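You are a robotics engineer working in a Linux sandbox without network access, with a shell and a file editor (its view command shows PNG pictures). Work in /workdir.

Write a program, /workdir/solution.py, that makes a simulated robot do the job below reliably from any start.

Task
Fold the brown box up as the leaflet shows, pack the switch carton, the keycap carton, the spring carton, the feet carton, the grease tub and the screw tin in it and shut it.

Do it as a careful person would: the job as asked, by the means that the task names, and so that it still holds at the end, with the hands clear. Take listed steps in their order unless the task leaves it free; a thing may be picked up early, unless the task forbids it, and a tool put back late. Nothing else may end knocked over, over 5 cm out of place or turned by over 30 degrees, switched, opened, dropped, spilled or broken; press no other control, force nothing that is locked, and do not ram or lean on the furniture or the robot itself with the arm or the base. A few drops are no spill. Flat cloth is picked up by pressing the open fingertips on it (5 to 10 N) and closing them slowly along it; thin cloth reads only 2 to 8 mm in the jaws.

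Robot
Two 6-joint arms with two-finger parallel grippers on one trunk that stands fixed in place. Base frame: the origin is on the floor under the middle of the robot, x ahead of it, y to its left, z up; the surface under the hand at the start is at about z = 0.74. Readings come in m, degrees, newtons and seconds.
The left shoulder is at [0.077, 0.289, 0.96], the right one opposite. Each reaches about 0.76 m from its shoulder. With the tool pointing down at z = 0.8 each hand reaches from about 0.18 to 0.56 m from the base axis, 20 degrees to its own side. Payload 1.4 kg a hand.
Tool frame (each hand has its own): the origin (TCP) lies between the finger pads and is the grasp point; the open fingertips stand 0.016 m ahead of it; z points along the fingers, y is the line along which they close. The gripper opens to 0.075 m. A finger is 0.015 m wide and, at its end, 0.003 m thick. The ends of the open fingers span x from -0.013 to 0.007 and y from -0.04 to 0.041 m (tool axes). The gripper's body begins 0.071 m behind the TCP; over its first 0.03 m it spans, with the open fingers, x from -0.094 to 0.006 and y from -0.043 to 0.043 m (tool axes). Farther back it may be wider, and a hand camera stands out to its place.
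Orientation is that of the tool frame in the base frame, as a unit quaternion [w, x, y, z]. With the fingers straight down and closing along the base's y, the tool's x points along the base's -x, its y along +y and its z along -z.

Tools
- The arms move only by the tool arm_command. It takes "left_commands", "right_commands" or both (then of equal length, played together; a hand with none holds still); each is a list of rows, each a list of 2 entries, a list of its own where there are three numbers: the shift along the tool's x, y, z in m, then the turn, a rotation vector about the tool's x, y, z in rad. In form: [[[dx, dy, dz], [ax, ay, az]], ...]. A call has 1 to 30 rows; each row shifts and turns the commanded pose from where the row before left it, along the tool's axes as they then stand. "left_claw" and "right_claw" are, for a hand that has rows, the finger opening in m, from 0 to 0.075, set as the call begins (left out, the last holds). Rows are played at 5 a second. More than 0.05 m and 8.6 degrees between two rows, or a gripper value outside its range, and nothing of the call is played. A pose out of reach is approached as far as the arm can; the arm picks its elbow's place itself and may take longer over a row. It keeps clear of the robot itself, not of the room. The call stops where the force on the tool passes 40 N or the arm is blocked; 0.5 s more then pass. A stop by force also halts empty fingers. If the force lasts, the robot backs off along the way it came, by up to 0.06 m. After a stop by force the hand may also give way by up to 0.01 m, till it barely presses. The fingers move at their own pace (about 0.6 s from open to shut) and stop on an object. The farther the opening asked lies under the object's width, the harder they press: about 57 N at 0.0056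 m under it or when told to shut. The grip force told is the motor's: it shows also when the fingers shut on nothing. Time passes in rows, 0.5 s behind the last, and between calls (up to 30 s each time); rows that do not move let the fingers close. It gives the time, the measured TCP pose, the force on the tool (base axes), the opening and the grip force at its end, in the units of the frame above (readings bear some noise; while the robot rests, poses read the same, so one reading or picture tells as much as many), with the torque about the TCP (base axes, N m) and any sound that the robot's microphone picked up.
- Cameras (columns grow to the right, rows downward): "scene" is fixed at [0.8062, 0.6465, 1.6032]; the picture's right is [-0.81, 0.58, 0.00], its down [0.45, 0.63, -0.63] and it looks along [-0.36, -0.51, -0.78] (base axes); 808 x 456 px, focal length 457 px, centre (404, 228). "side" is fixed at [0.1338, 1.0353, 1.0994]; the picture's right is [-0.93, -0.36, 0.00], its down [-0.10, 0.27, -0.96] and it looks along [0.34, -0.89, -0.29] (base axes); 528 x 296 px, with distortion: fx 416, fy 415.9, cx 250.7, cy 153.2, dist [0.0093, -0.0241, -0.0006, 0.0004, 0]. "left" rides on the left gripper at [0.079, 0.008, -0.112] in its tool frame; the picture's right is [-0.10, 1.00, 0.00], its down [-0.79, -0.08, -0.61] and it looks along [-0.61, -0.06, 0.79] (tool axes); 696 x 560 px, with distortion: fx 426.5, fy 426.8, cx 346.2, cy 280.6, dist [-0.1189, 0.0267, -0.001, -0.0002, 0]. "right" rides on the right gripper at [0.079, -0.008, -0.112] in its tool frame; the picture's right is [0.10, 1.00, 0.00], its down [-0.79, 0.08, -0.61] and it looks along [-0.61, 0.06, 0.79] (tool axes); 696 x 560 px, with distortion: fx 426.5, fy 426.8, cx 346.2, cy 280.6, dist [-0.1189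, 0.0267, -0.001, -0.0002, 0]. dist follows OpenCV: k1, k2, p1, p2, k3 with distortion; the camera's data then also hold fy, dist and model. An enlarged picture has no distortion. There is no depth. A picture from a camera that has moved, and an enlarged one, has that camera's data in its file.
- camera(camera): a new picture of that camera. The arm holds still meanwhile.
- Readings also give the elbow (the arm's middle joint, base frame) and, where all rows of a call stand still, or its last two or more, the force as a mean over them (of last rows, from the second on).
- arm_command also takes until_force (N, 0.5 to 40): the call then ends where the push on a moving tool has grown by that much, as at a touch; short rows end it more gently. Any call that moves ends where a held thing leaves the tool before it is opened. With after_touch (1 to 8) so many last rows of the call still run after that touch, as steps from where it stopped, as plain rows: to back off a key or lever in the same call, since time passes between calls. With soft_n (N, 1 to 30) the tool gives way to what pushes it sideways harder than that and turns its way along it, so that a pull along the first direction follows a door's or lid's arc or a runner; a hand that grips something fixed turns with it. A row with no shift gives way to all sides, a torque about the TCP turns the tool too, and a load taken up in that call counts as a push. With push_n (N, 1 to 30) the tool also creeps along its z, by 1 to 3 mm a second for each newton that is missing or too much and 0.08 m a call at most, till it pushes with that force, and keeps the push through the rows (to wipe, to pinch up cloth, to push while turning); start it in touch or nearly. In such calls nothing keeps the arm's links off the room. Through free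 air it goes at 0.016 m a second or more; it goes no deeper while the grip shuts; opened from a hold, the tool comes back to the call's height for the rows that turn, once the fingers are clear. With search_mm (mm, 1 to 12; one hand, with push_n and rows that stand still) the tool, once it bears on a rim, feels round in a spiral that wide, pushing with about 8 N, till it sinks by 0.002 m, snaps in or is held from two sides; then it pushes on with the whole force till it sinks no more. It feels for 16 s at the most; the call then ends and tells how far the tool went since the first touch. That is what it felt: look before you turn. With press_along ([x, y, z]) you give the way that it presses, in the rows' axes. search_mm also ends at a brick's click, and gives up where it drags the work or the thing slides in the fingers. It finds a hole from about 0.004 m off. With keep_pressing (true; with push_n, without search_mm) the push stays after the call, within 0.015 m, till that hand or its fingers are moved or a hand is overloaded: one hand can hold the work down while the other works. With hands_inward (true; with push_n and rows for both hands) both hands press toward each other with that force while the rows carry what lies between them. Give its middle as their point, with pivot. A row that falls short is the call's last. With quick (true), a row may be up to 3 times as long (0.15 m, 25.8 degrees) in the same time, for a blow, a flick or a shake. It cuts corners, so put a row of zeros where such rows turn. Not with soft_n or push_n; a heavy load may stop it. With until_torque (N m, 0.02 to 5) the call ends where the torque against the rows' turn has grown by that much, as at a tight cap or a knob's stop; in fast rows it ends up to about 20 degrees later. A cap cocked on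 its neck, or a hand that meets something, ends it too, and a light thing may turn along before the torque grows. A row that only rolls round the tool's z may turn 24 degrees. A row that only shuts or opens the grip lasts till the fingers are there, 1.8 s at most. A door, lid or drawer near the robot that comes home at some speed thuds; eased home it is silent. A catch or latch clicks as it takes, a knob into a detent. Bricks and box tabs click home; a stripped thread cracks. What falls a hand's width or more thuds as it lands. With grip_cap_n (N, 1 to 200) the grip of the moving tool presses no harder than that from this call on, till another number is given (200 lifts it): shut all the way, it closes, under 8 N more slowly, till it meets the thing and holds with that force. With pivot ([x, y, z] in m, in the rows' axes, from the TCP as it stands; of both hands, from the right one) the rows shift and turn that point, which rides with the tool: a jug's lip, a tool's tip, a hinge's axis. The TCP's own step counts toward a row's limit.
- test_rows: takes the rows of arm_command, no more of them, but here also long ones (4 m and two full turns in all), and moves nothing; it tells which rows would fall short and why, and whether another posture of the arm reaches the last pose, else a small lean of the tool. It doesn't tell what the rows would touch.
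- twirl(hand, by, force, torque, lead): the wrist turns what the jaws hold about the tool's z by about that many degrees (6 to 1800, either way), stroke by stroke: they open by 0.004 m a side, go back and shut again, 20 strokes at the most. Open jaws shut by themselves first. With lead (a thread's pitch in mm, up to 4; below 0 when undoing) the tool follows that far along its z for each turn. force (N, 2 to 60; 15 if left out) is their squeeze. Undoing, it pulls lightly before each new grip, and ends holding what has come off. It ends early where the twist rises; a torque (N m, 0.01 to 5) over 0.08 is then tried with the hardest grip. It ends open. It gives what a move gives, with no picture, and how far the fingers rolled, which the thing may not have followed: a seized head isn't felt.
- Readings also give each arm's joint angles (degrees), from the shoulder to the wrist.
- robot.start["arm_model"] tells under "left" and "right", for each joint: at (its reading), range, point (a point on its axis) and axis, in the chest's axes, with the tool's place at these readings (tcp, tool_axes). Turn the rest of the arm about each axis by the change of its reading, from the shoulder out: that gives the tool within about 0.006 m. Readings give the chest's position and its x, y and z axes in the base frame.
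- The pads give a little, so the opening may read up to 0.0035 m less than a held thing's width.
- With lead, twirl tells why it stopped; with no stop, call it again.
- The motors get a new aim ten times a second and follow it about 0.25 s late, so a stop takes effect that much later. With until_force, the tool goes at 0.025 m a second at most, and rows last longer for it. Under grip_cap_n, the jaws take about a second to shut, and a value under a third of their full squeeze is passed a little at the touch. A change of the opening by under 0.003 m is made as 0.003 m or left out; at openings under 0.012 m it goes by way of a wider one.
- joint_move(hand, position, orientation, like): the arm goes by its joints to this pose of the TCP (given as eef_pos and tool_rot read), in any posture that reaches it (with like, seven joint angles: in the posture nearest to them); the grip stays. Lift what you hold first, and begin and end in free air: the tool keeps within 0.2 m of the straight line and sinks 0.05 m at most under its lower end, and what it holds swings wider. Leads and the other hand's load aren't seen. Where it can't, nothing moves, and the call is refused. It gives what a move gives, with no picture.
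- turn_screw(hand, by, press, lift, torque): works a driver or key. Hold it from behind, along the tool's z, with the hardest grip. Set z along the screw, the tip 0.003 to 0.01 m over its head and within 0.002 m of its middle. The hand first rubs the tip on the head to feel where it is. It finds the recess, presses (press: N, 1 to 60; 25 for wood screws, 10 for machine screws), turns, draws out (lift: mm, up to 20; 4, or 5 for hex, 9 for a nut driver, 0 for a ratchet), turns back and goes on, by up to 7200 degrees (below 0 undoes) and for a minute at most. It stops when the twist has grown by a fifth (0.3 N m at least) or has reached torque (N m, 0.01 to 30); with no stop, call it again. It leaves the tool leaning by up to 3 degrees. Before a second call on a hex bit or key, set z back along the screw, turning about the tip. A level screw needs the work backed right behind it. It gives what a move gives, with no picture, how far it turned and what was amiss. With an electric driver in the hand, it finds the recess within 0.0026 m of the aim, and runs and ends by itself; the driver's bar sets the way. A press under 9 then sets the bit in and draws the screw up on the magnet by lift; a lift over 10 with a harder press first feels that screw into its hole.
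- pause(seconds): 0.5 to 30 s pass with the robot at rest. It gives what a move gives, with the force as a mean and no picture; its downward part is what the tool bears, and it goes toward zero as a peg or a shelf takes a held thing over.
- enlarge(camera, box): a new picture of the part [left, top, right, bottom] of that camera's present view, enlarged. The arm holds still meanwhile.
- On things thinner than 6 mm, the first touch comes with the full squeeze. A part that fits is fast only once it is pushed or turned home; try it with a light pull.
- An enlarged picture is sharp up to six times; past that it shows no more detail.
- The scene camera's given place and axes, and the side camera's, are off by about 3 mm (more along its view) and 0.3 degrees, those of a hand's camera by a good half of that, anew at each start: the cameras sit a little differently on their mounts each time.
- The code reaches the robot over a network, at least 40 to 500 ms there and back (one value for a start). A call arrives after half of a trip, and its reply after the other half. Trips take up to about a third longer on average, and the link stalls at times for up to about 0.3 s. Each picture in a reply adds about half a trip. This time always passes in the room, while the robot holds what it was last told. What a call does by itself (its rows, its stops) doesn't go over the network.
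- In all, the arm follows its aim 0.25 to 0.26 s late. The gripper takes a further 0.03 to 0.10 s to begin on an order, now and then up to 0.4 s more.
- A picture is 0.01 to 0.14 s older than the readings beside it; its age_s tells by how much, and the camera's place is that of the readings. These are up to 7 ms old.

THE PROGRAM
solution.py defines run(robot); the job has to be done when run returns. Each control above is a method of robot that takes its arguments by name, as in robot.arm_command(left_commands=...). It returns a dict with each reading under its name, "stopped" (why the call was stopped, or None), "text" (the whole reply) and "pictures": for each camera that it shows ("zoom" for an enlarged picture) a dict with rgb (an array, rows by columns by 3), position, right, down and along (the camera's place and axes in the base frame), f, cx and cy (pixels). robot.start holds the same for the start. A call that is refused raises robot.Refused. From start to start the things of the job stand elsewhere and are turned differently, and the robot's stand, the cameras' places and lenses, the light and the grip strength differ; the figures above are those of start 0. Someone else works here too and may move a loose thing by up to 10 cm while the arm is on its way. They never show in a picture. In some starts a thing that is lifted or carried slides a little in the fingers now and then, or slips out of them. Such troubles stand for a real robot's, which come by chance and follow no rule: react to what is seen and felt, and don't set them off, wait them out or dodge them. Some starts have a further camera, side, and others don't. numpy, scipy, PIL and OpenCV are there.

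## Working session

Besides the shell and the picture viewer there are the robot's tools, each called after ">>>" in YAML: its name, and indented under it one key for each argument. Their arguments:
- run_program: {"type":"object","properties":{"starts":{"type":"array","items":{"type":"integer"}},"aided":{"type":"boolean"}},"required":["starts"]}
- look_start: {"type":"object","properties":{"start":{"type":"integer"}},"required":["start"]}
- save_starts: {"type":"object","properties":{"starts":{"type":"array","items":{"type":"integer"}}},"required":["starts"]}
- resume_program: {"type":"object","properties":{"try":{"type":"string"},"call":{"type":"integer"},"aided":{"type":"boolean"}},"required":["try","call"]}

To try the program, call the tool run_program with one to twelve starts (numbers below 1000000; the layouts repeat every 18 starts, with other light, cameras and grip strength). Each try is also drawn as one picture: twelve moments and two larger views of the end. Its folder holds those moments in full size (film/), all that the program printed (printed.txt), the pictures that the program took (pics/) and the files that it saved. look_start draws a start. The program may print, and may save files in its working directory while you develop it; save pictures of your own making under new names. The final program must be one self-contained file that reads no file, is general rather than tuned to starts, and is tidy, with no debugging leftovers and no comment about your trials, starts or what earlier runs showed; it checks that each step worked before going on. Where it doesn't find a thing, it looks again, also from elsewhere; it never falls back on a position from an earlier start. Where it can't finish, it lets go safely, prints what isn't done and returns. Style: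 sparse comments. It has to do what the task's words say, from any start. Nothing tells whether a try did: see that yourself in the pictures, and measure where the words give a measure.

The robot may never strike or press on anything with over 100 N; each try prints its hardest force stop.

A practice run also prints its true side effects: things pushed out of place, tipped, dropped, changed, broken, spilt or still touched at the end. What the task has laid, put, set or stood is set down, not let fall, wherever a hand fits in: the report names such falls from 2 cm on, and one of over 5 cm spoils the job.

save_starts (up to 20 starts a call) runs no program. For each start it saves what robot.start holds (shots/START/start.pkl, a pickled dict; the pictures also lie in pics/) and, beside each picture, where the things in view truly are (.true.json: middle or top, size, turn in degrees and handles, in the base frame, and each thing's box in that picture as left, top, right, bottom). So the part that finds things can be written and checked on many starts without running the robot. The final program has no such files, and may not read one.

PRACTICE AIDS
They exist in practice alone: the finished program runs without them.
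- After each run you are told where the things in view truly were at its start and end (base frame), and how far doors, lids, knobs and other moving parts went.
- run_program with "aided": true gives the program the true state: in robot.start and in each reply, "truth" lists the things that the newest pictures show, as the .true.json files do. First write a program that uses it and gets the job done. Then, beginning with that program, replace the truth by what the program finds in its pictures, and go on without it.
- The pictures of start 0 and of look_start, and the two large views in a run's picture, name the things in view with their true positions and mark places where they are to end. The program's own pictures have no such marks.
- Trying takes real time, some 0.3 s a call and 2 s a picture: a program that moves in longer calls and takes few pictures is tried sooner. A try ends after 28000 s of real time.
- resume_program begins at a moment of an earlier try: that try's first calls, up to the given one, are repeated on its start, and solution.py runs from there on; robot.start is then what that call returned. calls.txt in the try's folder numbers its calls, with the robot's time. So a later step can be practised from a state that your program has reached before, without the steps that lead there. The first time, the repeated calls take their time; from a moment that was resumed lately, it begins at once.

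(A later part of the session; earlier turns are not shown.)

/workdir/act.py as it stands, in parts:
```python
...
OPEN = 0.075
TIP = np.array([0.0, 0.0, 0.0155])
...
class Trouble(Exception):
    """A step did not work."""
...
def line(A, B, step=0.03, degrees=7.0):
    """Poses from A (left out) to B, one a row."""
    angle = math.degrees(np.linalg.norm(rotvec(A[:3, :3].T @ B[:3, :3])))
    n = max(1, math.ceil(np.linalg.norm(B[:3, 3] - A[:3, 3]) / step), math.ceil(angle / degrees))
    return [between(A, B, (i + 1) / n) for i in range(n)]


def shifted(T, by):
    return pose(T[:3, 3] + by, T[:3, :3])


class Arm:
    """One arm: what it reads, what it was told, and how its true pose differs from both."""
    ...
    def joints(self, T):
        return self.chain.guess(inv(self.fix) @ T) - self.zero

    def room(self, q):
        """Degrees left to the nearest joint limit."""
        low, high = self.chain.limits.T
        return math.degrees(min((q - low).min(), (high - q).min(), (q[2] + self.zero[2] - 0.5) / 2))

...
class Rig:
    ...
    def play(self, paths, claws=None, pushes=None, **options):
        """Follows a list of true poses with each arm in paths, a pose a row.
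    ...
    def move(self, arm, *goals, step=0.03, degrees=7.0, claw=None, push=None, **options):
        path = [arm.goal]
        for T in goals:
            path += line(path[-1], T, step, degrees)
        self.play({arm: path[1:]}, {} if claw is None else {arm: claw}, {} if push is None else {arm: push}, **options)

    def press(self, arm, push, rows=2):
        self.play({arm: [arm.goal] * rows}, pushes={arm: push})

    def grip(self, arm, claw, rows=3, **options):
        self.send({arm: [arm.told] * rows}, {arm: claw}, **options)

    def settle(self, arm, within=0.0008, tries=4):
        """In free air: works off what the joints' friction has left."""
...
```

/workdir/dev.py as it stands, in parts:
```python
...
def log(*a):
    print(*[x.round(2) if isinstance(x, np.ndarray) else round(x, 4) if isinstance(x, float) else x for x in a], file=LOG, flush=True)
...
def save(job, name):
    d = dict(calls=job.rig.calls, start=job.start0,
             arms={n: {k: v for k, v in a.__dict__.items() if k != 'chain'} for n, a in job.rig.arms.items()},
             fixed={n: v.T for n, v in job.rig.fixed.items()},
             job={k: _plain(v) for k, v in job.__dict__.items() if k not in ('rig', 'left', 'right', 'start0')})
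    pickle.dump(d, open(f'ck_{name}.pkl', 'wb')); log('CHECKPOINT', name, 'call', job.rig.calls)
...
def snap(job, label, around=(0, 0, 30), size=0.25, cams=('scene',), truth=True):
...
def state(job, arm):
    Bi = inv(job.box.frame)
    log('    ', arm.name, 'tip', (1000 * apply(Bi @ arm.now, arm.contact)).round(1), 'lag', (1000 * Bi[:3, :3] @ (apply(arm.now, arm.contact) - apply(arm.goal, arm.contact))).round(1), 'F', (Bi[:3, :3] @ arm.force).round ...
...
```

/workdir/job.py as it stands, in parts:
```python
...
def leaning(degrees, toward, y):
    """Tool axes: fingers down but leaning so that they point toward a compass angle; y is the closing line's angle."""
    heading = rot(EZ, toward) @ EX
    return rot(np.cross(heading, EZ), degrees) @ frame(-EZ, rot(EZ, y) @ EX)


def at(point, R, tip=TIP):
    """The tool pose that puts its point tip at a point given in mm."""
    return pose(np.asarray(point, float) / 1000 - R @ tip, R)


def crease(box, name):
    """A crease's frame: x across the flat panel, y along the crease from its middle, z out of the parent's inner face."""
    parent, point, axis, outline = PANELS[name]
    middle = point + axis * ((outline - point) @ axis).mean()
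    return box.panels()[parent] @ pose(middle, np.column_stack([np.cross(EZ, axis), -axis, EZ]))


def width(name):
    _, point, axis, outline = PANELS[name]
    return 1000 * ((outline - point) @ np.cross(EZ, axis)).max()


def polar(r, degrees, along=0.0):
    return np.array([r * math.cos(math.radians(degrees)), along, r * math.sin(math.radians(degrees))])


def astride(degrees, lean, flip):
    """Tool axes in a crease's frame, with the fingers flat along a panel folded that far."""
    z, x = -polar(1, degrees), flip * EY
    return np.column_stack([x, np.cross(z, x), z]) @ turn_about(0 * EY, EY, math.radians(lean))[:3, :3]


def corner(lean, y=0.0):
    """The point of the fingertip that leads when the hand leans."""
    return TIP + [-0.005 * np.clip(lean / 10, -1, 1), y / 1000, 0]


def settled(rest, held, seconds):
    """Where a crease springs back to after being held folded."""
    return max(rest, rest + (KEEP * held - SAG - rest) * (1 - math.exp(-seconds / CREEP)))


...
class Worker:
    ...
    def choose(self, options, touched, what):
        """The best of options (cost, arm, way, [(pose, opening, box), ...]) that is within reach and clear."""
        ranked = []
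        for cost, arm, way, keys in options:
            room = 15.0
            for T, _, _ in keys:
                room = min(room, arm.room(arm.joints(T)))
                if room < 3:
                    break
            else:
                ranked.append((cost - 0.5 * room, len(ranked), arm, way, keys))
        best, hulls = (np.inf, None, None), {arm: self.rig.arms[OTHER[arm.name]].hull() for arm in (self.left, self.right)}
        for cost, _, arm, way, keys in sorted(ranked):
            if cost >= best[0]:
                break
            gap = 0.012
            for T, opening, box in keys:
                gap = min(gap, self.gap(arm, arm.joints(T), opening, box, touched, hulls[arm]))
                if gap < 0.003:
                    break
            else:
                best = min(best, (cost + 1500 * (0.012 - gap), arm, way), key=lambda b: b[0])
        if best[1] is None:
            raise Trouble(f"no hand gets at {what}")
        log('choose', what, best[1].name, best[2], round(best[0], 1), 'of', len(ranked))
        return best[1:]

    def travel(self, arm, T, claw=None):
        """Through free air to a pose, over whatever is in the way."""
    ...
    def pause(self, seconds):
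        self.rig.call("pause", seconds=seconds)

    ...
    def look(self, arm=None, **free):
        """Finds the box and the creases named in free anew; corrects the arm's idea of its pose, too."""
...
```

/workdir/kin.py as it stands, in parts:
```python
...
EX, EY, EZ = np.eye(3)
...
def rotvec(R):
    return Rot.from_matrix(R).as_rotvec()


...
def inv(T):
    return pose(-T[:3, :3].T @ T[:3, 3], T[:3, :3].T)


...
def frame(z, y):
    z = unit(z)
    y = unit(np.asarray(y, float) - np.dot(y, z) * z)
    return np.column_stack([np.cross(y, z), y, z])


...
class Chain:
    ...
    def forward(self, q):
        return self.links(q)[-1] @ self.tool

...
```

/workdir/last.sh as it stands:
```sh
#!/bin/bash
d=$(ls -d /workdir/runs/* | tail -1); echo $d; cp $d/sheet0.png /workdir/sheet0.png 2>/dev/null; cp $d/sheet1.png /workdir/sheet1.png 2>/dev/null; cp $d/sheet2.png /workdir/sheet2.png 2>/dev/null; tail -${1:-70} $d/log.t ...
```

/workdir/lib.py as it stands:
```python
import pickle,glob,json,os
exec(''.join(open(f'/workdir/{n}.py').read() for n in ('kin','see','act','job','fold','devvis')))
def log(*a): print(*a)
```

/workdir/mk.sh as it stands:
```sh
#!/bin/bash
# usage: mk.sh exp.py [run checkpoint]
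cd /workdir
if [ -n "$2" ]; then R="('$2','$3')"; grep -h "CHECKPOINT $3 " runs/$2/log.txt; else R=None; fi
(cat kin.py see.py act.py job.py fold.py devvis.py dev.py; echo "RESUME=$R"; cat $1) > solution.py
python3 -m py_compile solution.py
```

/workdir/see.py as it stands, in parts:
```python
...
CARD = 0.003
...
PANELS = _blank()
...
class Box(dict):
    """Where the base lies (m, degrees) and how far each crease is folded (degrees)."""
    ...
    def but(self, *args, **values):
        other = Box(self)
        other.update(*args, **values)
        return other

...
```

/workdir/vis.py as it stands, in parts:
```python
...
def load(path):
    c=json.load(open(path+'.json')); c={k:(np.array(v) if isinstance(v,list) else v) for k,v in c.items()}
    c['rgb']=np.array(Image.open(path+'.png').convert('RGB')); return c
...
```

```bash
cd /workdir; cat e9.py; echo ------; cat e6.py; echo -----; cat e7.py; ls runs; ls start0/pics
```

```text
def experiment(job):
    rig=job.rig
    job.survey(); job.look(); save(job,'surveyed')
    for i in range(5):
        if job.box['near']>=36: break
        job.hook('near')
    save(job,'hooked')
------
def experiment(job):
    rig=job.rig; L=job.left
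    F=lambda *f: job.box.frame[:3,:3]@np.array(f,float)
    a=10
    def tool(w,phi,dz=0):
        L.contact=TIP+[0,w/2000,0]
        return job.box.frame@at((-101.5+a,20,1.5+dz),rot(EY,phi)@leaning(0,0,0),L.contact)
    def rel():
        T=inv(job.box.frame)@L.now; w=L.opening
        log('      inner',1000*apply(T,TIP+[0,w/2,0]),'outer',1000*apply(T,TIP-[0,w/2,0]),'phi',round(math.degrees(math.asin(-T[2,1])),1),'F',L.force,'w',round(w*1000,1),'grip',rig.reply['left_grasp_force'],'t',rig.reply['clock'])
    th=14
    for k,turn in enumerate((35,35,35,30)):
        job.box['near']=th
        w=min(66,53*math.cos(math.radians(th))+a)
        rig.move(L,tool(w+9,-2.3,20+53*math.sin(math.radians(th))),claw=(w+9)/1000); rig.settle(L); job.locate(L,dict(near=3))
        rig.move(L,tool(w+9,-2.3,8),step=0.015); rig.settle(L)
        rig.move(L,tool(w+9,-2.3,0),step=0.003); rig.press(L,F(0,0,-10),3); rel()
        rig.play({L:[tool(w,-2.5)]*6},{L:0.0},grip_cap_n=6); rel(); snap(job,'closed',(-130,20,10),0.14)
        w=L.opening*1000
        rig.play({L:[tool(w,p) for p in np.arange(0,turn,2.5)]}); rel(); snap(job,f'turned {turn}',(-130,20,10),0.14)
        if k==0:
            rig.call('pause',seconds=20); rel(); snap(job,f'20 s',(-130,20,10),0.14)
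        rig.play({L:[tool(75,turn-3)]*3},{L:0.075}); rel()
        rig.move(L,tool(75,turn-3,10),push=F(0,0,0)); rig.move(L,tool(75,5,70)); snap(job,'away',(-130,20,10),0.14)
        th=job.tb['near']
        save(job,f's{k}')
        if th>60: break
    rig.call('pause',seconds=30); snap(job,f'30 s',(-130,20,10),0.14)
-----
def experiment(job):
    rig=job.rig; L=job.left; Rr=job.right
    job.box.update(near=38)
    job.locate(L,dict(near=3))
    B=job.box.frame; F=lambda *f: B[:3,:3]@np.array(f,float)
    L.contact=TIP+[0,-0.015,0]
    def hook(x,z,lean): return B@at((x-101.5,30,z),leaning(lean,0,0),L.contact)
    rig.move(L,hook(-55,70,15),claw=0.03)
    H=B@at((45,-62,1.5),leaning(45,75,165))
    rig.move(Rr,shifted(H,0.06*EZ),claw=0.06); rig.settle(Rr); job.locate(Rr)
    rig.move(Rr,shifted(H,0.01*EZ)); rig.settle(Rr)
    rig.move(Rr,H,step=0.005); rig.press(Rr,F(0,0,-9),3); state(job,Rr)
    rig.move(L,hook(-52,12,20),step=0.015); state(job,L); snap(job,'ready',(-100,20,20),0.2)
    save(job,'ready')
    for x,z,lean,f in ((-35,18,20,(1,0,1)),(-15,28,15,(2,0,1)),(0,32,10,(2,0,0)),(15,30,5,(2,0,-1)),(30,22,0,(1.5,0,-2)),(38,12,0,(1,0,-3)),(40,7,0,(0,0,-5))):
        rig.move(L,hook(x,z,lean),step=0.004,push=F(*f)); state(job,L); snap(job,f'{x} {z}',(-100,20,20),0.2)
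    rig.call('pause',seconds=15); state(job,L); snap(job,f'held',(-100,20,20),0.2)
    rig.move(L,hook(10,40,0),hook(-30,60,0),step=0.01,push=F(0,0,0)); state(job,L); snap(job,f'released',(-100,20,20),0.2)
    save(job,'up')
    rig.call('pause',seconds=30); snap(job,f'released 30 s',(-100,20,20),0.2)
002_start4
003_start4
004_start13
004_start4
005_start4
006_start4
007_start4
008_start4
009_start4
010_start4
011_start4
012_start4
013_start4
014_start4
015_start4
000_left.json
000_left.png
000_right.json
000_right.png
000_scene.json
000_scene.png
000_side.json
000_side.png
```

View /workdir/start0/pics/000_scene.png

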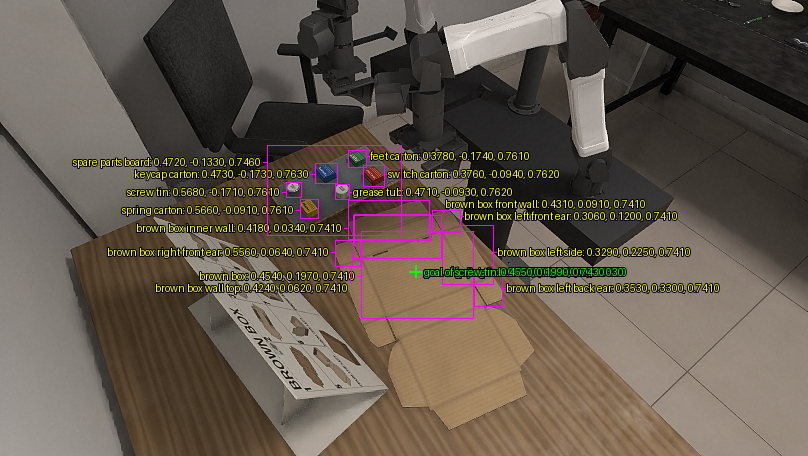

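```bash
cd /workdir && cat > e10.py <<'EOF'
def experiment(job):
    rig=job.rig; L=job.left
    for lean,toward in ((0,0),(30,180),(45,-90)):
        T=job.box.frame@at((-40,0,1.5),leaning(lean,toward,90))
        job.travel(L,shifted(T,0.03*EZ),0.0)
        rig.move(L,T,step=0.008)
        try:
            for f in range(10,34,3):
                rig.press(L,-f*EZ,2)
                d=inv(L.told)@L.chain.forward(L.q)
                log(lean,f,'dev',round(1000*np.linalg.norm(d[:3,3]),1),round(math.degrees(np.linalg.norm(rotvec(d[:3,:3]))),1),'F',L.force)
            rig.press(L,0*EZ,5)
        except Trouble as e:
            log('stop',f,e); state(job,L)
        rig.move(L,shifted(T,0.04*EZ)); state(job,L)
    snap(job,'before',size=0.5)
    T=job.box.frame@at((0,20,1.5),leaning(0,0,0))
    job.travel(L,shifted(T,0.03*EZ),0.07)
    rig.move(L,T,step=0.008); rig.press(L,-4*EZ,2)
    for k in range(1,4):
        rig.move(L,shifted(T,[-0.02*k,0.03*k,0]),step=0.006,push=(-1.0,1.5,-4)); state(job,L); snap(job,'drag',size=0.5)
    rig.press(L,0*EZ,3); rig.move(L,shifted(L.goal,0.08*EZ)); snap(job,'after',size=0.5)
EOF
./mk.sh e10.py 015_start4 surveyed
```

```text
CHECKPOINT surveyed call 35
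```

>>> resume_program:
  try: "015_start4"
  call: 35
  aided: true

```text
start 4: the program ran to its end; ended at 85 s after 12 calls; force stops 0; side effects: none; picture: runs/016_start4/film.png
truly, at the start (base frame, m): brown box middle [0.457, 0.197, 0.741], turned -11.0 degrees; switch carton middle [0.389, -0.084, 0.762], turned -93.0 degrees; brown box inside top [0.457, 0.199, 0.743], turned -11.0 degrees; keycap carton middle [0.479, -0.169, 0.763], turned -93.0 degrees; spring carton middle [0.579, -0.095, 0.761], turned -93.0 degrees; feet carton middle [0.384, -0.164, 0.761], turned -93.0 degrees; grease tub middle [0.484, -0.089, 0.762], turned -93.0 degrees; screw tin middle [0.574, -0.175, 0.761], turned -93.0 degrees; brown box left front ear middle [0.311, 0.115, 0.741], turned to -0.0 degrees (shut 90.0, open 0.0); brown box left side middle [0.331, 0.221, 0.741], turned to 0.0 degrees (shut 90.0, open 0.0); brown box front wall middle [0.437, 0.091, 0.741], turned to -0.0 degrees (shut 90.0, open 0.0); brown box wall top middle [0.431, 0.061, 0.741], turned to -0.0 degrees (shut 90.0, open 0.0); brown box inner wall middle [0.426, 0.032, 0.741], turned to -0.0 degrees (shut 90.0, open 0.0); brown box left back ear middle [0.351, 0.326, 0.741], turned to 0.0 degrees (shut 90.0, open 0.0); brown box back wall middle [0.477, 0.303, 0.741], turned to -0.0 degrees (shut 90.0, open 0.0); brown box right front ear middle [0.563, 0.068, 0.741], turned to -0.0 degrees (shut 90.0, open 0.0)
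truly, at the end (base frame, m): brown box middle [0.457, 0.197, 0.741], turned -11.0 degrees; switch carton middle [0.389, -0.084, 0.762], turned -93.0 degrees; brown box inside top [0.457, 0.199, 0.743], turned -11.0 degrees; keycap carton middle [0.479, -0.169, 0.763], turned -93.0 degrees; spring carton middle [0.579, -0.095, 0.761], turned -93.0 degrees; feet carton middle [0.384, -0.164, 0.761], turned -93.0 degrees; grease tub middle [0.484, -0.089, 0.762], turned -93.0 degrees; screw tin middle [0.574, -0.175, 0.761], turned -93.0 degrees; brown box left side middle [0.331, 0.221, 0.742], turned to 0.1 degrees (shut 90.0, open 0.0); brown box front wall middle [0.437, 0.091, 0.742], turned to 0.0 degrees (shut 90.0, open 0.0); brown box back wall middle [0.477, 0.303, 0.742], turned to 0.0 degrees (shut 90.0, open 0.0); brown box left front ear middle [0.311, 0.115, 0.742], turned to 0.0 degrees (shut 90.0, open 0.0); brown box left back ear middle [0.351, 0.326, 0.742], turned to 0.1 degrees (shut 90.0, open 0.0); brown box wall top middle [0.431, 0.061, 0.742], turned to -0.0 degrees (shut 90.0, open 0.0); brown box right side middle [0.583, 0.173, 0.742], turned to 0.0 degrees (shut 90.0, open 0.0); brown box inner wall middle [0.426, 0.032, 0.742], turned to -0.0 degrees (shut 90.0, open 0.0)
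truly, parts that move: brown box left front ear turns from 90 (shut) to 0 (open) degrees: -0 at the start, -0 to -0 on the way, 0 at the end; brown box left side turns from 90 (shut) to 0 (open) degrees: 0 at the start, 0 to 0.1 on the way, 0.1 at the end; brown box front wall turns from 90 (shut) to 0 (open) degrees: -0 at the start, -0 to -0 on the way, 0 at the end; brown box wall top turns from 90 (shut) to 0 (open) degrees: -0 at the start, -0 to -0 on the way, -0 at the end; brown box inner wall turns from 90 (shut) to 0 (open) degrees: -0 at the start, -0 to -0 on the way, -0 at the end; brown box left back ear turns from 90 (shut) to 0 (open) degrees: 0 at the start, 0 to 0.1 on the way, 0.1 at the end; brown box back wall turns from 90 (shut) to 0 (open) degrees: -0 at the start, -0 to 0.1 on the way, 0 at the end; brown box right front ear turns from 90 (shut) to 0 (open) degrees: -0 at the start, -0 to -0 on the way, -0 at the end
FAILED
```

```bash
cd /workdir && ./last.sh 60 200
```

```text
/workdir/runs/016_start4
0 10 dev 30.4 1.9 F [ 0.9  0.5 11.9]
0 13 dev 36.8 2.2 F [ 0.9  1.1 15.6]
0 16 dev 43.2 2.6 F [ 1.3  1.4 19.1]
0 19 dev 49.7 3.0 F [ 0.3  0.5 22. ]
0 22 dev 56.1 3.3 F [ 0.   0.1 25.5]
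0 25 dev 62.7 3.7 F [ 0.5 -0.3 27.8]
0 28 dev 67.7 3.9 F [ 0.3  0.2 30.3]
0 31 dev 70.6 3.5 F [ 0.  -1.  32.1]
     left tip [-38.   -1.5  43.1] lag [ 2.  -1.5  1.6] F [ 0.   0.9 -1. ] open 0.0 grip 42.5 q [14. 44. 87. 53. 90.  2.]
Traceback (most recent call last):
  File "solution.py", line 1199, in run
    experiment(job)
    ~~~~~~~~~~^^^^^
  File "solution.py", line 1222, in experiment
    job.travel(L,shifted(T,0.03*EZ),0.0)
    ~~~~~~~~~~^^^^^^^^^^^^^^^^^^^^^^^^^^
  File "solution.py", line 901, in travel
    ends = [arm.want, arm.plan([T])[0]]
                      ~~~~~~~~^^^^^
  File "solution.py", line 628, in plan
    raise Trouble(f"the {self.name} hand can't reach {np.round(T[:3, 3], 3)}")
<run_path>.Trouble: the left hand can't reach [0.43  0.193 0.786]
```

```bash
cd /workdir && sed -i 's/((0,0),(30,180),(45,-90))/((25,180),(50,-100),(60,-20))/; s/range(10,34,3)/range(8,30,3)/' e10.py && ./mk.sh e10.py 015_start4 surveyed
```

```text
CHECKPOINT surveyed call 35
```

>>> resume_program:
  try: "015_start4"
  call: 35
  aided: true

```text
start 4: the program ran to its end; ended at 67 s after 0 calls; force stops 0; side effects: none; picture: runs/017_start4/film.png
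truly, at the start (base frame, m): brown box middle [0.457, 0.197, 0.741], turned -11.0 degrees; switch carton middle [0.389, -0.084, 0.762], turned -93.0 degrees; brown box inside top [0.457, 0.199, 0.743], turned -11.0 degrees; keycap carton middle [0.479, -0.169, 0.763], turned -93.0 degrees; spring carton middle [0.579, -0.095, 0.761], turned -93.0 degrees; feet carton middle [0.384, -0.164, 0.761], turned -93.0 degrees; grease tub middle [0.484, -0.089, 0.762], turned -93.0 degrees; screw tin middle [0.574, -0.175, 0.761], turned -93.0 degrees; brown box left front ear middle [0.311, 0.115, 0.741], turned to -0.0 degrees (shut 90.0, open 0.0); brown box left side middle [0.331, 0.221, 0.741], turned to 0.0 degrees (shut 90.0, open 0.0); brown box front wall middle [0.437, 0.091, 0.741], turned to -0.0 degrees (shut 90.0, open 0.0); brown box wall top middle [0.431, 0.061, 0.741], turned to -0.0 degrees (shut 90.0, open 0.0); brown box inner wall middle [0.426, 0.032, 0.741], turned to -0.0 degrees (shut 90.0, open 0.0); brown box left back ear middle [0.351, 0.326, 0.741], turned to 0.0 degrees (shut 90.0, open 0.0); brown box back wall middle [0.477, 0.303, 0.741], turned to -0.0 degrees (shut 90.0, open 0.0); brown box right front ear middle [0.563, 0.068, 0.741], turned to -0.0 degrees (shut 90.0, open 0.0)
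truly, at the end (base frame, m): brown box middle [0.457, 0.197, 0.741], turned -11.0 degrees; switch carton middle [0.389, -0.084, 0.762], turned -93.0 degrees; brown box inside top [0.457, 0.199, 0.743], turned -11.0 degrees; keycap carton middle [0.479, -0.169, 0.763], turned -93.0 degrees; spring carton middle [0.579, -0.095, 0.761], turned -93.0 degrees; feet carton middle [0.384, -0.164, 0.761], turned -93.0 degrees; grease tub middle [0.484, -0.089, 0.762], turned -93.0 degrees; screw tin middle [0.574, -0.175, 0.761], turned -93.0 degrees; brown box left lid wing middle [0.381, 0.43, 0.741], turned to 0.0 degrees (shut 90.0, open 0.0); brown box left back ear middle [0.351, 0.326, 0.741], turned to 0.0 degrees (shut 90.0, open 0.0); spare parts board middle [0.481, -0.129, 0.746], turned -93.0 degrees; brown box left side middle [0.331, 0.221, 0.741], turned to 0.0 degrees (shut 90.0, open 0.0); brown box lid middle [0.496, 0.405, 0.741], turned to 0.0 degrees (shut 90.0, open 0.0); brown box back wall middle [0.477, 0.303, 0.741], turned to -0.0 degrees (shut 90.0, open 0.0); brown box lid flap middle [0.514, 0.502, 0.741], turned to 0.0 degrees (shut 90.0, open 0.0); brown box inner wall middle [0.426, 0.032, 0.741], turned to -0.0 degrees (shut 90.0, open 0.0)
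truly, parts that move: brown box left front ear turns from 90 (shut) to 0 (open) degrees: -0 at the start, -0 to -0 on the way, -0 at the end; brown box left side turns from 90 (shut) to 0 (open) degrees: 0 at the start, 0 to 0 on the way, 0 at the end; brown box front wall turns from 90 (shut) to 0 (open) degrees: -0 at the start, -0 to -0 on the way, -0 at the end; brown box wall top turns from 90 (shut) to 0 (open) degrees: -0 at the start, -0 to -0 on the way, -0 at the end; brown box inner wall turns from 90 (shut) to 0 (open) degrees: -0 at the start, -0 to -0 on the way, -0 at the end; brown box left back ear turns from 90 (shut) to 0 (open) degrees: 0 at the start, 0 to 0 on the way, 0 at the end; brown box back wall turns from 90 (shut) to 0 (open) degrees: -0 at the start, -0 to -0 on the way, -0 at the end; brown box right front ear turns from 90 (shut) to 0 (open) degrees: -0 at the start, -0 to -0 on the way, -0 at the end
FAILED
```

```bash
cd /workdir && ./last.sh 60 200
```

```text
/workdir/runs/017_start4
Traceback (most recent call last):
  File "solution.py", line 1199, in run
    experiment(job)
    ~~~~~~~~~~^^^^^
  File "solution.py", line 1222, in experiment
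    job.travel(L,shifted(T,0.03*EZ),0.0)
    ~~~~~~~~~~^^^^^^^^^^^^^^^^^^^^^^^^^^
  File "solution.py", line 901, in travel
    ends = [arm.want, arm.plan([T])[0]]
                      ~~~~~~~~^^^^^
  File "solution.py", line 628, in plan
    raise Trouble(f"the {self.name} hand can't reach {np.round(T[:3, 3], 3)}")
<run_path>.Trouble: the left hand can't reach [0.429 0.193 0.787]
```

```bash
cd /workdir && cat > t11.py <<'EOF'
from lib import *
s=pickle.load(open('shots/4/start.pkl','rb'))
L=Arm('left',s)
print('max back lean by radius (tip on table, z=+30mm)')
for r in (0.2,0.24,0.28,0.32,0.36,0.4,0.44,0.48,0.52):
    out=[]
    for toward in (180,150,120,90,0):
        best=-1
        for lean in range(0,91):
            T=at((60+1000*r,300,770),leaning(lean,toward,0 if toward in(0,180) else 90))
            q=L.joints(T); q[5]=0
            if L.room(q)>2: best=lean
        out.append(best)
    print(r,out)
EOF
python3 t11.py; sed -i 's/((25,180),(50,-100),(60,-20))/((50,-100),(60,-20))/' e10.py && ./mk.sh e10.py 015_start4 surveyed
```

```text
max back lean by radius (tip on table, z=+30mm)
0.2 [57, 59, 68, 81, 24]
0.24 [50, 51, 62, 77, 32]
0.28 [43, 43, 55, 74, 42]
0.32 [36, 36, 48, 71, 54]
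0.36 [30, 28, 40, 67, 58]
0.4 [24, 20, 31, 61, 63]
0.44 [17, 11, 17, 51, 67]
0.48 [9, 0, 0, 9, 71]
0.52 [0, -1, -1, -1, 76]
CHECKPOINT surveyed call 35
```

>>> resume_program:
  try: "015_start4"
  call: 35
  aided: true

```text
start 4: the program ran to its end; ended at 98 s after 15 calls; force stops 1, the hardest at 44 N; side effects: none; picture: runs/018_start4/film.png
truly, at the start (base frame, m): brown box middle [0.457, 0.197, 0.741], turned -11.0 degrees; switch carton middle [0.389, -0.084, 0.762], turned -93.0 degrees; brown box inside top [0.457, 0.199, 0.743], turned -11.0 degrees; keycap carton middle [0.479, -0.169, 0.763], turned -93.0 degrees; spring carton middle [0.579, -0.095, 0.761], turned -93.0 degrees; feet carton middle [0.384, -0.164, 0.761], turned -93.0 degrees; grease tub middle [0.484, -0.089, 0.762], turned -93.0 degrees; screw tin middle [0.574, -0.175, 0.761], turned -93.0 degrees; brown box left front ear middle [0.311, 0.115, 0.741], turned to -0.0 degrees (shut 90.0, open 0.0); brown box left side middle [0.331, 0.221, 0.741], turned to 0.0 degrees (shut 90.0, open 0.0); brown box front wall middle [0.437, 0.091, 0.741], turned to -0.0 degrees (shut 90.0, open 0.0); brown box wall top middle [0.431, 0.061, 0.741], turned to -0.0 degrees (shut 90.0, open 0.0); brown box inner wall middle [0.426, 0.032, 0.741], turned to -0.0 degrees (shut 90.0, open 0.0); brown box left back ear middle [0.351, 0.326, 0.741], turned to 0.0 degrees (shut 90.0, open 0.0); brown box back wall middle [0.477, 0.303, 0.741], turned to -0.0 degrees (shut 90.0, open 0.0); brown box right front ear middle [0.563, 0.068, 0.741], turned to -0.0 degrees (shut 90.0, open 0.0)
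truly, at the end (base frame, m): brown box middle [0.456, 0.195, 0.742], turned -11.0 degrees; switch carton middle [0.389, -0.084, 0.762], turned -93.0 degrees; brown box inside top [0.456, 0.197, 0.743], turned -11.0 degrees; keycap carton middle [0.479, -0.169, 0.763], turned -93.0 degrees; spring carton middle [0.579, -0.095, 0.761], turned -93.0 degrees; feet carton middle [0.384, -0.164, 0.761], turned -93.0 degrees; grease tub middle [0.484, -0.089, 0.762], turned -93.0 degrees; screw tin middle [0.574, -0.175, 0.761], turned -93.0 degrees; brown box left side middle [0.33, 0.22, 0.742], turned to 0.1 degrees (shut 90.0, open 0.0); brown box back wall middle [0.477, 0.301, 0.742], turned to 0.2 degrees (shut 90.0, open 0.0); brown box left back ear middle [0.351, 0.325, 0.742], turned to 0.5 degrees (shut 90.0, open 0.0); brown box front wall middle [0.435, 0.089, 0.742], turned to 0.1 degrees (shut 90.0, open 0.0); brown box left front ear middle [0.309, 0.114, 0.742], turned to -0.1 degrees (shut 90.0, open 0.0); brown box wall top middle [0.429, 0.059, 0.742], turned to -0.2 degrees (shut 90.0, open 0.0); brown box right side middle [0.582, 0.17, 0.742], turned to -0.2 degrees (shut 90.0, open 0.0); brown box inner wall middle [0.424, 0.031, 0.742], turned to -0.1 degrees (shut 90.0, open 0.0)
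truly, parts that move: brown box left front ear turns from 90 (shut) to 0 (open) degrees: -0 at the start, -0.1 to -0 on the way, -0.1 at the end; brown box left side turns from 90 (shut) to 0 (open) degrees: 0 at the start, 0 to 0.1 on the way, 0.1 at the end; brown box front wall turns from 90 (shut) to 0 (open) degrees: -0 at the start, -0 to 0.1 on the way, 0.1 at the end; brown box wall top turns from 90 (shut) to 0 (open) degrees: -0 at the start, -0.2 to -0 on the way, -0.2 at the end; brown box inner wall turns from 90 (shut) to 0 (open) degrees: -0 at the start, -0.1 to -0 on the way, -0.1 at the end; brown box left back ear turns from 90 (shut) to 0 (open) degrees: 0 at the start, 0 to 0.5 on the way, 0.5 at the end; brown box back wall turns from 90 (shut) to 0 (open) degrees: -0 at the start, -0 to 0.2 on the way, 0.2 at the end; brown box right front ear turns from 90 (shut) to 0 (open) degrees: -0 at the start, -0 to -0 on the way, -0 at the end
FAILED
```

```bash
cd /workdir && ./last.sh 60 200
```

```text
/workdir/runs/018_start4
50 8 dev 42.9 6.2 F [0.7 1.4 9.1]
50 11 dev 55.3 8.5 F [ 1.4  1.2 13.3]
50 14 dev 67.8 11.0 F [-0.3  1.7 16.2]
50 17 dev 80.3 13.4 F [-0.5  1.1 19. ]
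50 20 dev 92.5 15.7 F [ 1.4  0.7 21.8]
50 23 dev 104.0 18.0 F [ 0.3  0.8 23.8]
50 26 dev 115.9 20.4 F [-0.7  0.1 27.2]
50 29 dev 127.4 22.9 F [ 0.   0.1 30.2]
     left tip [-39.3  -0.7  41.9] lag [ 0.7 -0.7  0.4] F [ 0.8  0.5 -1.4] open 0.0 grip 42.4 q [ -3.  67.  62.  80.  45. -27.]
   TEXT 50 stops so far: 1, the hardest at 44 N
   TEXT 50 stopped in row 4 (left hand): the force on the tool passed its limit at 44 N (the readings are from after the stop); the commanded pose is now the measured one
 (most recent call last):
  File "solution.py", line 1199, in run
    experiment(job)
    ~~~~~~~~~~^^^^^
  File "solution.py", line 1223, in experiment
    rig.move(L,T,step=0.008)
    ~~~~~~~~^^^^^^^^^^^^^^^^
  File "solution.py", line 734, in move
    self.play({arm: path[1:]}, {} if claw is None else {arm: claw}, {} if push is None else {arm: push}, **options)
    ~~~~~~~~~^^^^^^^^^^^^^^^^^^^^^^^^^^^^^^^^^^^^^^^^^^^^^^^^^^^^^^^^^^^^^^^^^^^^^^^^^^^^^^^^^^^^^^^^^^^^^^^^^^^^^^
  File "solution.py", line 728, in play
    self.send(aims, claws, **options)
    ~~~~~~~~~^^^^^^^^^^^^^^^^^^^^^^^^
  File "solution.py", line 713, in send
    raise Trouble(f"a move was stopped: {reply['stopped']}")
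<run_path>.Trouble: a move was stopped: stopped in row 4 (left hand): the force on the tool passed its limit at 44 N (the readings are from after the stop); the commanded pose is now the measured one
```

```bash
cd /workdir && cat > fold.py <<'EOF'


# ---------------------------------------------------------------- folding

def blend(a, b, u):
    return a.but({key: a[key] + u * (b[key] - a[key]) for key in a})


class Grasp:
    """A hand's hold on a panel by its faces: r from the crease, along it, slanting toward its end."""

    def __init__(self, name, r, along, slant, flip):
        self.name, self.r, self.along, self.slant, self.flip = name, r, along, slant, flip

    def __repr__(self):
        return str((self.r, self.along, self.slant, self.flip))

    def tool(self, box, back=0.0, aside=0.0):
        degrees = box[self.name]
        return crease(box, self.name) @ at(polar(self.r, degrees, self.along) + polar(aside, degrees - 90),
                                           astride(degrees, self.flip * self.slant, self.flip), TIP + EZ * back / 1000)


class Job(Worker):
    def hook(self, name):
        """One fingertip holds the card down by the crease while the other lifts the panel by its edge."""
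        rig, rest = self.rig, self.box[name]
        inside = 8.0
        span = polar(width(name), rest)[0] + inside
        wide = min(span + 8, 1000 * OPEN)
        level = 90 - math.degrees(3.9 / wide)

        def tool(way, opening, degrees, lift=0.0):
            along, lean, flip = way[:3]
            return crease(self.box, name) @ at((-inside, along, 1.5 + lift), astride(degrees, lean, flip), corner(lean, -flip * opening / 2))

        clear = polar(width(name), rest)[2] + 25
        turns = (26,) if rest < 4 else (55, 48, 42, 35, 28, 22)
        options = [(0.2 * abs(way[1]) + 0.02 * abs(way[0]) - 0.4 * way[3], arm, way,
                    [(tool(way, wide, level, clear), wide / 1000, self.box), (tool(way, wide, level), wide / 1000, self.box),
                     (tool(way, OPEN * 1000, 90 + way[3]), OPEN, self.box.but({name: rest + way[3]}))])
                   for arm in (self.left, self.right)
                   for way in itertools.product((0, -25, 25, -50, 50), (0, 10, -10, 20, -20, 30), (1, -1), turns)]
        arm, way = self.choose(options, (name, PANELS[name][0]), f"the {name} panel's edge")
        turn = way[3]
        arm.contact = corner(way[1], -way[2] * wide / 2)
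        self.travel(arm, tool(way, wide, level, clear), wide / 1000)
        self.look(arm, **{name: 3})
        rig.move(arm, tool(way, wide, level, 7), step=0.015)
        rig.settle(arm)
        rig.move(arm, tool(way, wide, level), step=0.003)
        rig.press(arm, -16 * EZ, 4)
        rig.play({arm: [tool(way, span, level)] * 6}, {arm: 0.0}, grip_cap_n=6)
        shut = 1000 * arm.opening
        arm.contact = corner(way[1], -way[2] * shut / 2)
        state(self, arm)
        rig.move(arm, tool(way, shut, 90 + turn), degrees=3.5, push=-13 * EZ)
        state(self, arm); snap(self, 'hooked')
        self.pause(8)
        state(self, arm); snap(self, 'held')
        loose = min(shut + 16, 1000 * OPEN)
        rig.play({arm: [tool(way, loose, 90 + turn)] * 3}, {arm: loose / 1000}, grip_cap_n=200)
        rig.press(arm, 0 * EZ, 4)
        self.box[name] = settled(rest, rest + turn, 9)
        rig.move(arm, tool(way, loose, 90 + turn, 10), tool(way, loose, 90 + turn / 3, polar(width(name), self.box[name])[2] + 25), step=0.015)
        self.look(arm, **{name: 8})

    def pinch(self, grasps, plans, aheads=(0,), arms=None):
        """Takes a panel by its faces, so that one of the plans (cost, states of the box) can follow.

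        grasps holds (cost, grasp); the hand may come at a low panel steeper, by one of aheads (degrees)."""
        rig, name = self.rig, grasps[0][1].name

        def onset(grasp, ahead, back):
            aside = 0.5 * (grasp.r + width(name)) * math.sin(math.radians(ahead))
            return grasp.tool(self.box.but({name: self.box[name] + ahead}), back, aside), 0.024 + 0.0004 * ahead

        options = [(cost + more + 0.25 * ahead, arm, (grasp, ahead, plan),
                    [onset(grasp, ahead, back) + (self.box,) for back in (40, 0)] + [(grasp.tool(box), CARD, box) for box in plan])
                   for arm in arms or (self.left, self.right) for cost, grasp in grasps for more, plan in plans for ahead in aheads]
        arm, (grasp, ahead, plan) = self.choose(options, (name,), f"the {name} panel")
        arm.contact = TIP
        self.travel(arm, *onset(grasp, ahead, 40))
        self.look(arm, **{name: 3})
        rig.move(arm, onset(grasp, ahead, 0)[0], step=0.012)
        snap(self, 'astride')
        self.box[name] += ahead
        shut = grasp.tool(self.box)
        rig.play({arm: line(arm.goal, shut, 0.008) + [shut] * 3}, {arm: 0.0}, grip_cap_n=200)
        state(self, arm); snap(self, 'pinched')
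        return arm, grasp, plan

    def steer(self, arm, grasp, box, push=None, step=0.01, degrees=4.0):
        """Brings the box to a new state by the pinched panel."""
        ends = [grasp.tool(blend(self.box, box, u)) for u in np.linspace(0, 1, 5)]
        n = max(2, math.ceil(sum(len(line(A, B, step / 10, degrees / 10)) for A, B in zip(ends[:-1], ends[1:])) / 10))
        self.rig.play({arm: [grasp.tool(blend(self.box, box, (i + 1) / n)) for i in range(n)]}, {}, {} if push is None else {arm: push})
        self.box = Box(box)

    def release(self, arm, grasp):
        self.rig.press(arm, 0 * EZ, 2)
        self.rig.grip(arm, 0.026)
        self.rig.move(arm, grasp.tool(self.box, 45), step=0.015)

    def side(self, name, place):
        """Raises a side wall; once it is held, the blank is also drawn to its place."""
        for _ in range(10):
            rest = self.box[name]
            if rest > 78:
                return
            if rest > 28:
                grasps = [(0.2 * abs(slant) + 0.02 * abs(along), Grasp(name, 31, along, slant, flip))
                          for along in (0, -40, 40) for slant in (0, 10, -10, 20, -20, 30, -30) for flip in (1, -1)]
                upright = self.box.but({name: 90})
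                plans = [(0.5 * (152 - to), [upright, upright.but(place), upright.but(place, **{name: to})]) for to in (152, 146, 140, 135)]
                try:
                    arm, grasp, plan = self.pinch(grasps, plans, (5, 15, 25, 32))
                except Trouble as e:
                    log(e)
                else:
                    self.steer(arm, grasp, plan[0], -4 * EZ)
                    if place:
                        self.rig.press(arm, 0 * EZ)
                        self.steer(arm, grasp, plan[1], step=0.006, degrees=2)
                        state(self, arm); snap(self, 'carried', size=0.5)
                        self.look()
                    self.steer(arm, grasp, self.box, -5 * EZ)
                    to = plan[2][name]
                    self.steer(arm, grasp, self.box.but({name: to}), degrees=2.5)
                    state(self, arm); snap(self, 'bent')
                    self.pause(16)
                    state(self, arm); snap(self, 'held')
                    self.steer(arm, grasp, self.box.but({name: settled(rest, to, 99)}), -2 * EZ, degrees=6)
                    self.release(arm, grasp)
                    self.look(arm, **{name: 6})
                    continue
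            self.hook(name)
        raise Trouble(f"the {name} side won't stay up")
EOF
sed -i "s/log('choose', what, best\[1\].name, best\[2\], round/log('choose', what, best[1].name, str(best[2])[:40], round/" job.py
cat > e11.py <<'EOF'
def experiment(job):
    job.side('near', dict(x=0.405,y=0.21,yaw=8)); save(job,'near')
    job.side('far', {}); save(job,'far')
EOF
./mk.sh e11.py 015_start4 surveyed
```

```text
CHECKPOINT surveyed call 35
```

>>> resume_program:
  try: "015_start4"
  call: 35
  aided: true

```text
start 4: the program ran to its end; ended at 312 s after 145 calls; force stops 0; side effects: none; picture: runs/019_start4/film.png
truly, at the start (base frame, m): brown box middle [0.457, 0.197, 0.741], turned -11.0 degrees; switch carton middle [0.389, -0.084, 0.762], turned -93.0 degrees; brown box inside top [0.457, 0.199, 0.743], turned -11.0 degrees; keycap carton middle [0.479, -0.169, 0.763], turned -93.0 degrees; spring carton middle [0.579, -0.095, 0.761], turned -93.0 degrees; feet carton middle [0.384, -0.164, 0.761], turned -93.0 degrees; grease tub middle [0.484, -0.089, 0.762], turned -93.0 degrees; screw tin middle [0.574, -0.175, 0.761], turned -93.0 degrees; brown box left front ear middle [0.311, 0.115, 0.741], turned to -0.0 degrees (shut 90.0, open 0.0); brown box left side middle [0.331, 0.221, 0.741], turned to 0.0 degrees (shut 90.0, open 0.0); brown box front wall middle [0.437, 0.091, 0.741], turned to -0.0 degrees (shut 90.0, open 0.0); brown box wall top middle [0.431, 0.061, 0.741], turned to -0.0 degrees (shut 90.0, open 0.0); brown box inner wall middle [0.426, 0.032, 0.741], turned to -0.0 degrees (shut 90.0, open 0.0); brown box left back ear middle [0.351, 0.326, 0.741], turned to 0.0 degrees (shut 90.0, open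 0.0); brown box back wall middle [0.477, 0.303, 0.741], turned to -0.0 degrees (shut 90.0, open 0.0); brown box right front ear middle [0.563, 0.068, 0.741], turned to -0.0 degrees (shut 90.0, open 0.0)
truly, at the end (base frame, m): brown box middle [0.416, 0.214, 0.741], turned 10.0 degrees; switch carton middle [0.389, -0.084, 0.762], turned -93.0 degrees; brown box inside top [0.416, 0.216, 0.743], turned 10.0 degrees; keycap carton middle [0.479, -0.169, 0.763], turned -93.0 degrees; spring carton middle [0.579, -0.095, 0.761], turned -93.0 degrees; feet carton middle [0.384, -0.164, 0.761], turned -93.0 degrees; grease tub middle [0.484, -0.089, 0.762], turned -93.0 degrees; screw tin middle [0.574, -0.175, 0.761], turned -93.0 degrees; brown box right side middle [0.538, 0.237, 0.755], turned to 29.8 degrees (shut 90.0, open 0.0); brown box right back ear middle [0.519, 0.343, 0.755], turned to 0.1 degrees (shut 90.0, open 0.0); brown box right front ear middle [0.558, 0.131, 0.755], turned to 0.7 degrees (shut 90.0, open 0.0); brown box back wall middle [0.396, 0.321, 0.742], turned to 0.0 degrees (shut 90.0, open 0.0); brown box front wall middle [0.435, 0.108, 0.742], turned to 0.1 degrees (shut 90.0, open 0.0); brown box wall top middle [0.441, 0.079, 0.742], turned to 0.0 degrees (shut 90.0, open 0.0); brown box inner wall middle [0.446, 0.05, 0.742], turned to -0.0 degrees (shut 90.0, open 0.0); brown box left side middle [0.311, 0.195, 0.768], turned to 79.1 degrees (shut 90.0, open 0.0)
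truly, parts that move: brown box left front ear turns from 90 (shut) to 0 (open) degrees: -0 at the start, -1 to -0 on the way, -1 at the end; brown box left side turns from 90 (shut) to 0 (open) degrees: 0 at the start, 0 to 135 on the way, 79.1 at the end; brown box front wall turns from 90 (shut) to 0 (open) degrees: -0 at the start, -0 to 0.9 on the way, 0.1 at the end; brown box wall top turns from 90 (shut) to 0 (open) degrees: -0 at the start, -0 to -0 on the way, 0 at the end; brown box inner wall turns from 90 (shut) to 0 (open) degrees: -0 at the start, -0 to -0 on the way, -0 at the end; brown box left back ear turns from 90 (shut) to 0 (open) degrees: 0 at the start, -0.9 to 0 on the way, -0.9 at the end; brown box back wall turns from 90 (shut) to 0 (open) degrees: -0 at the start, -1.2 to 0.1 on the way, 0 at the end; brown box right front ear turns from 90 (shut) to 0 (open) degrees: -0 at the start, -0 to 0.8 on the way, 0.7 at the end
FAILED
```

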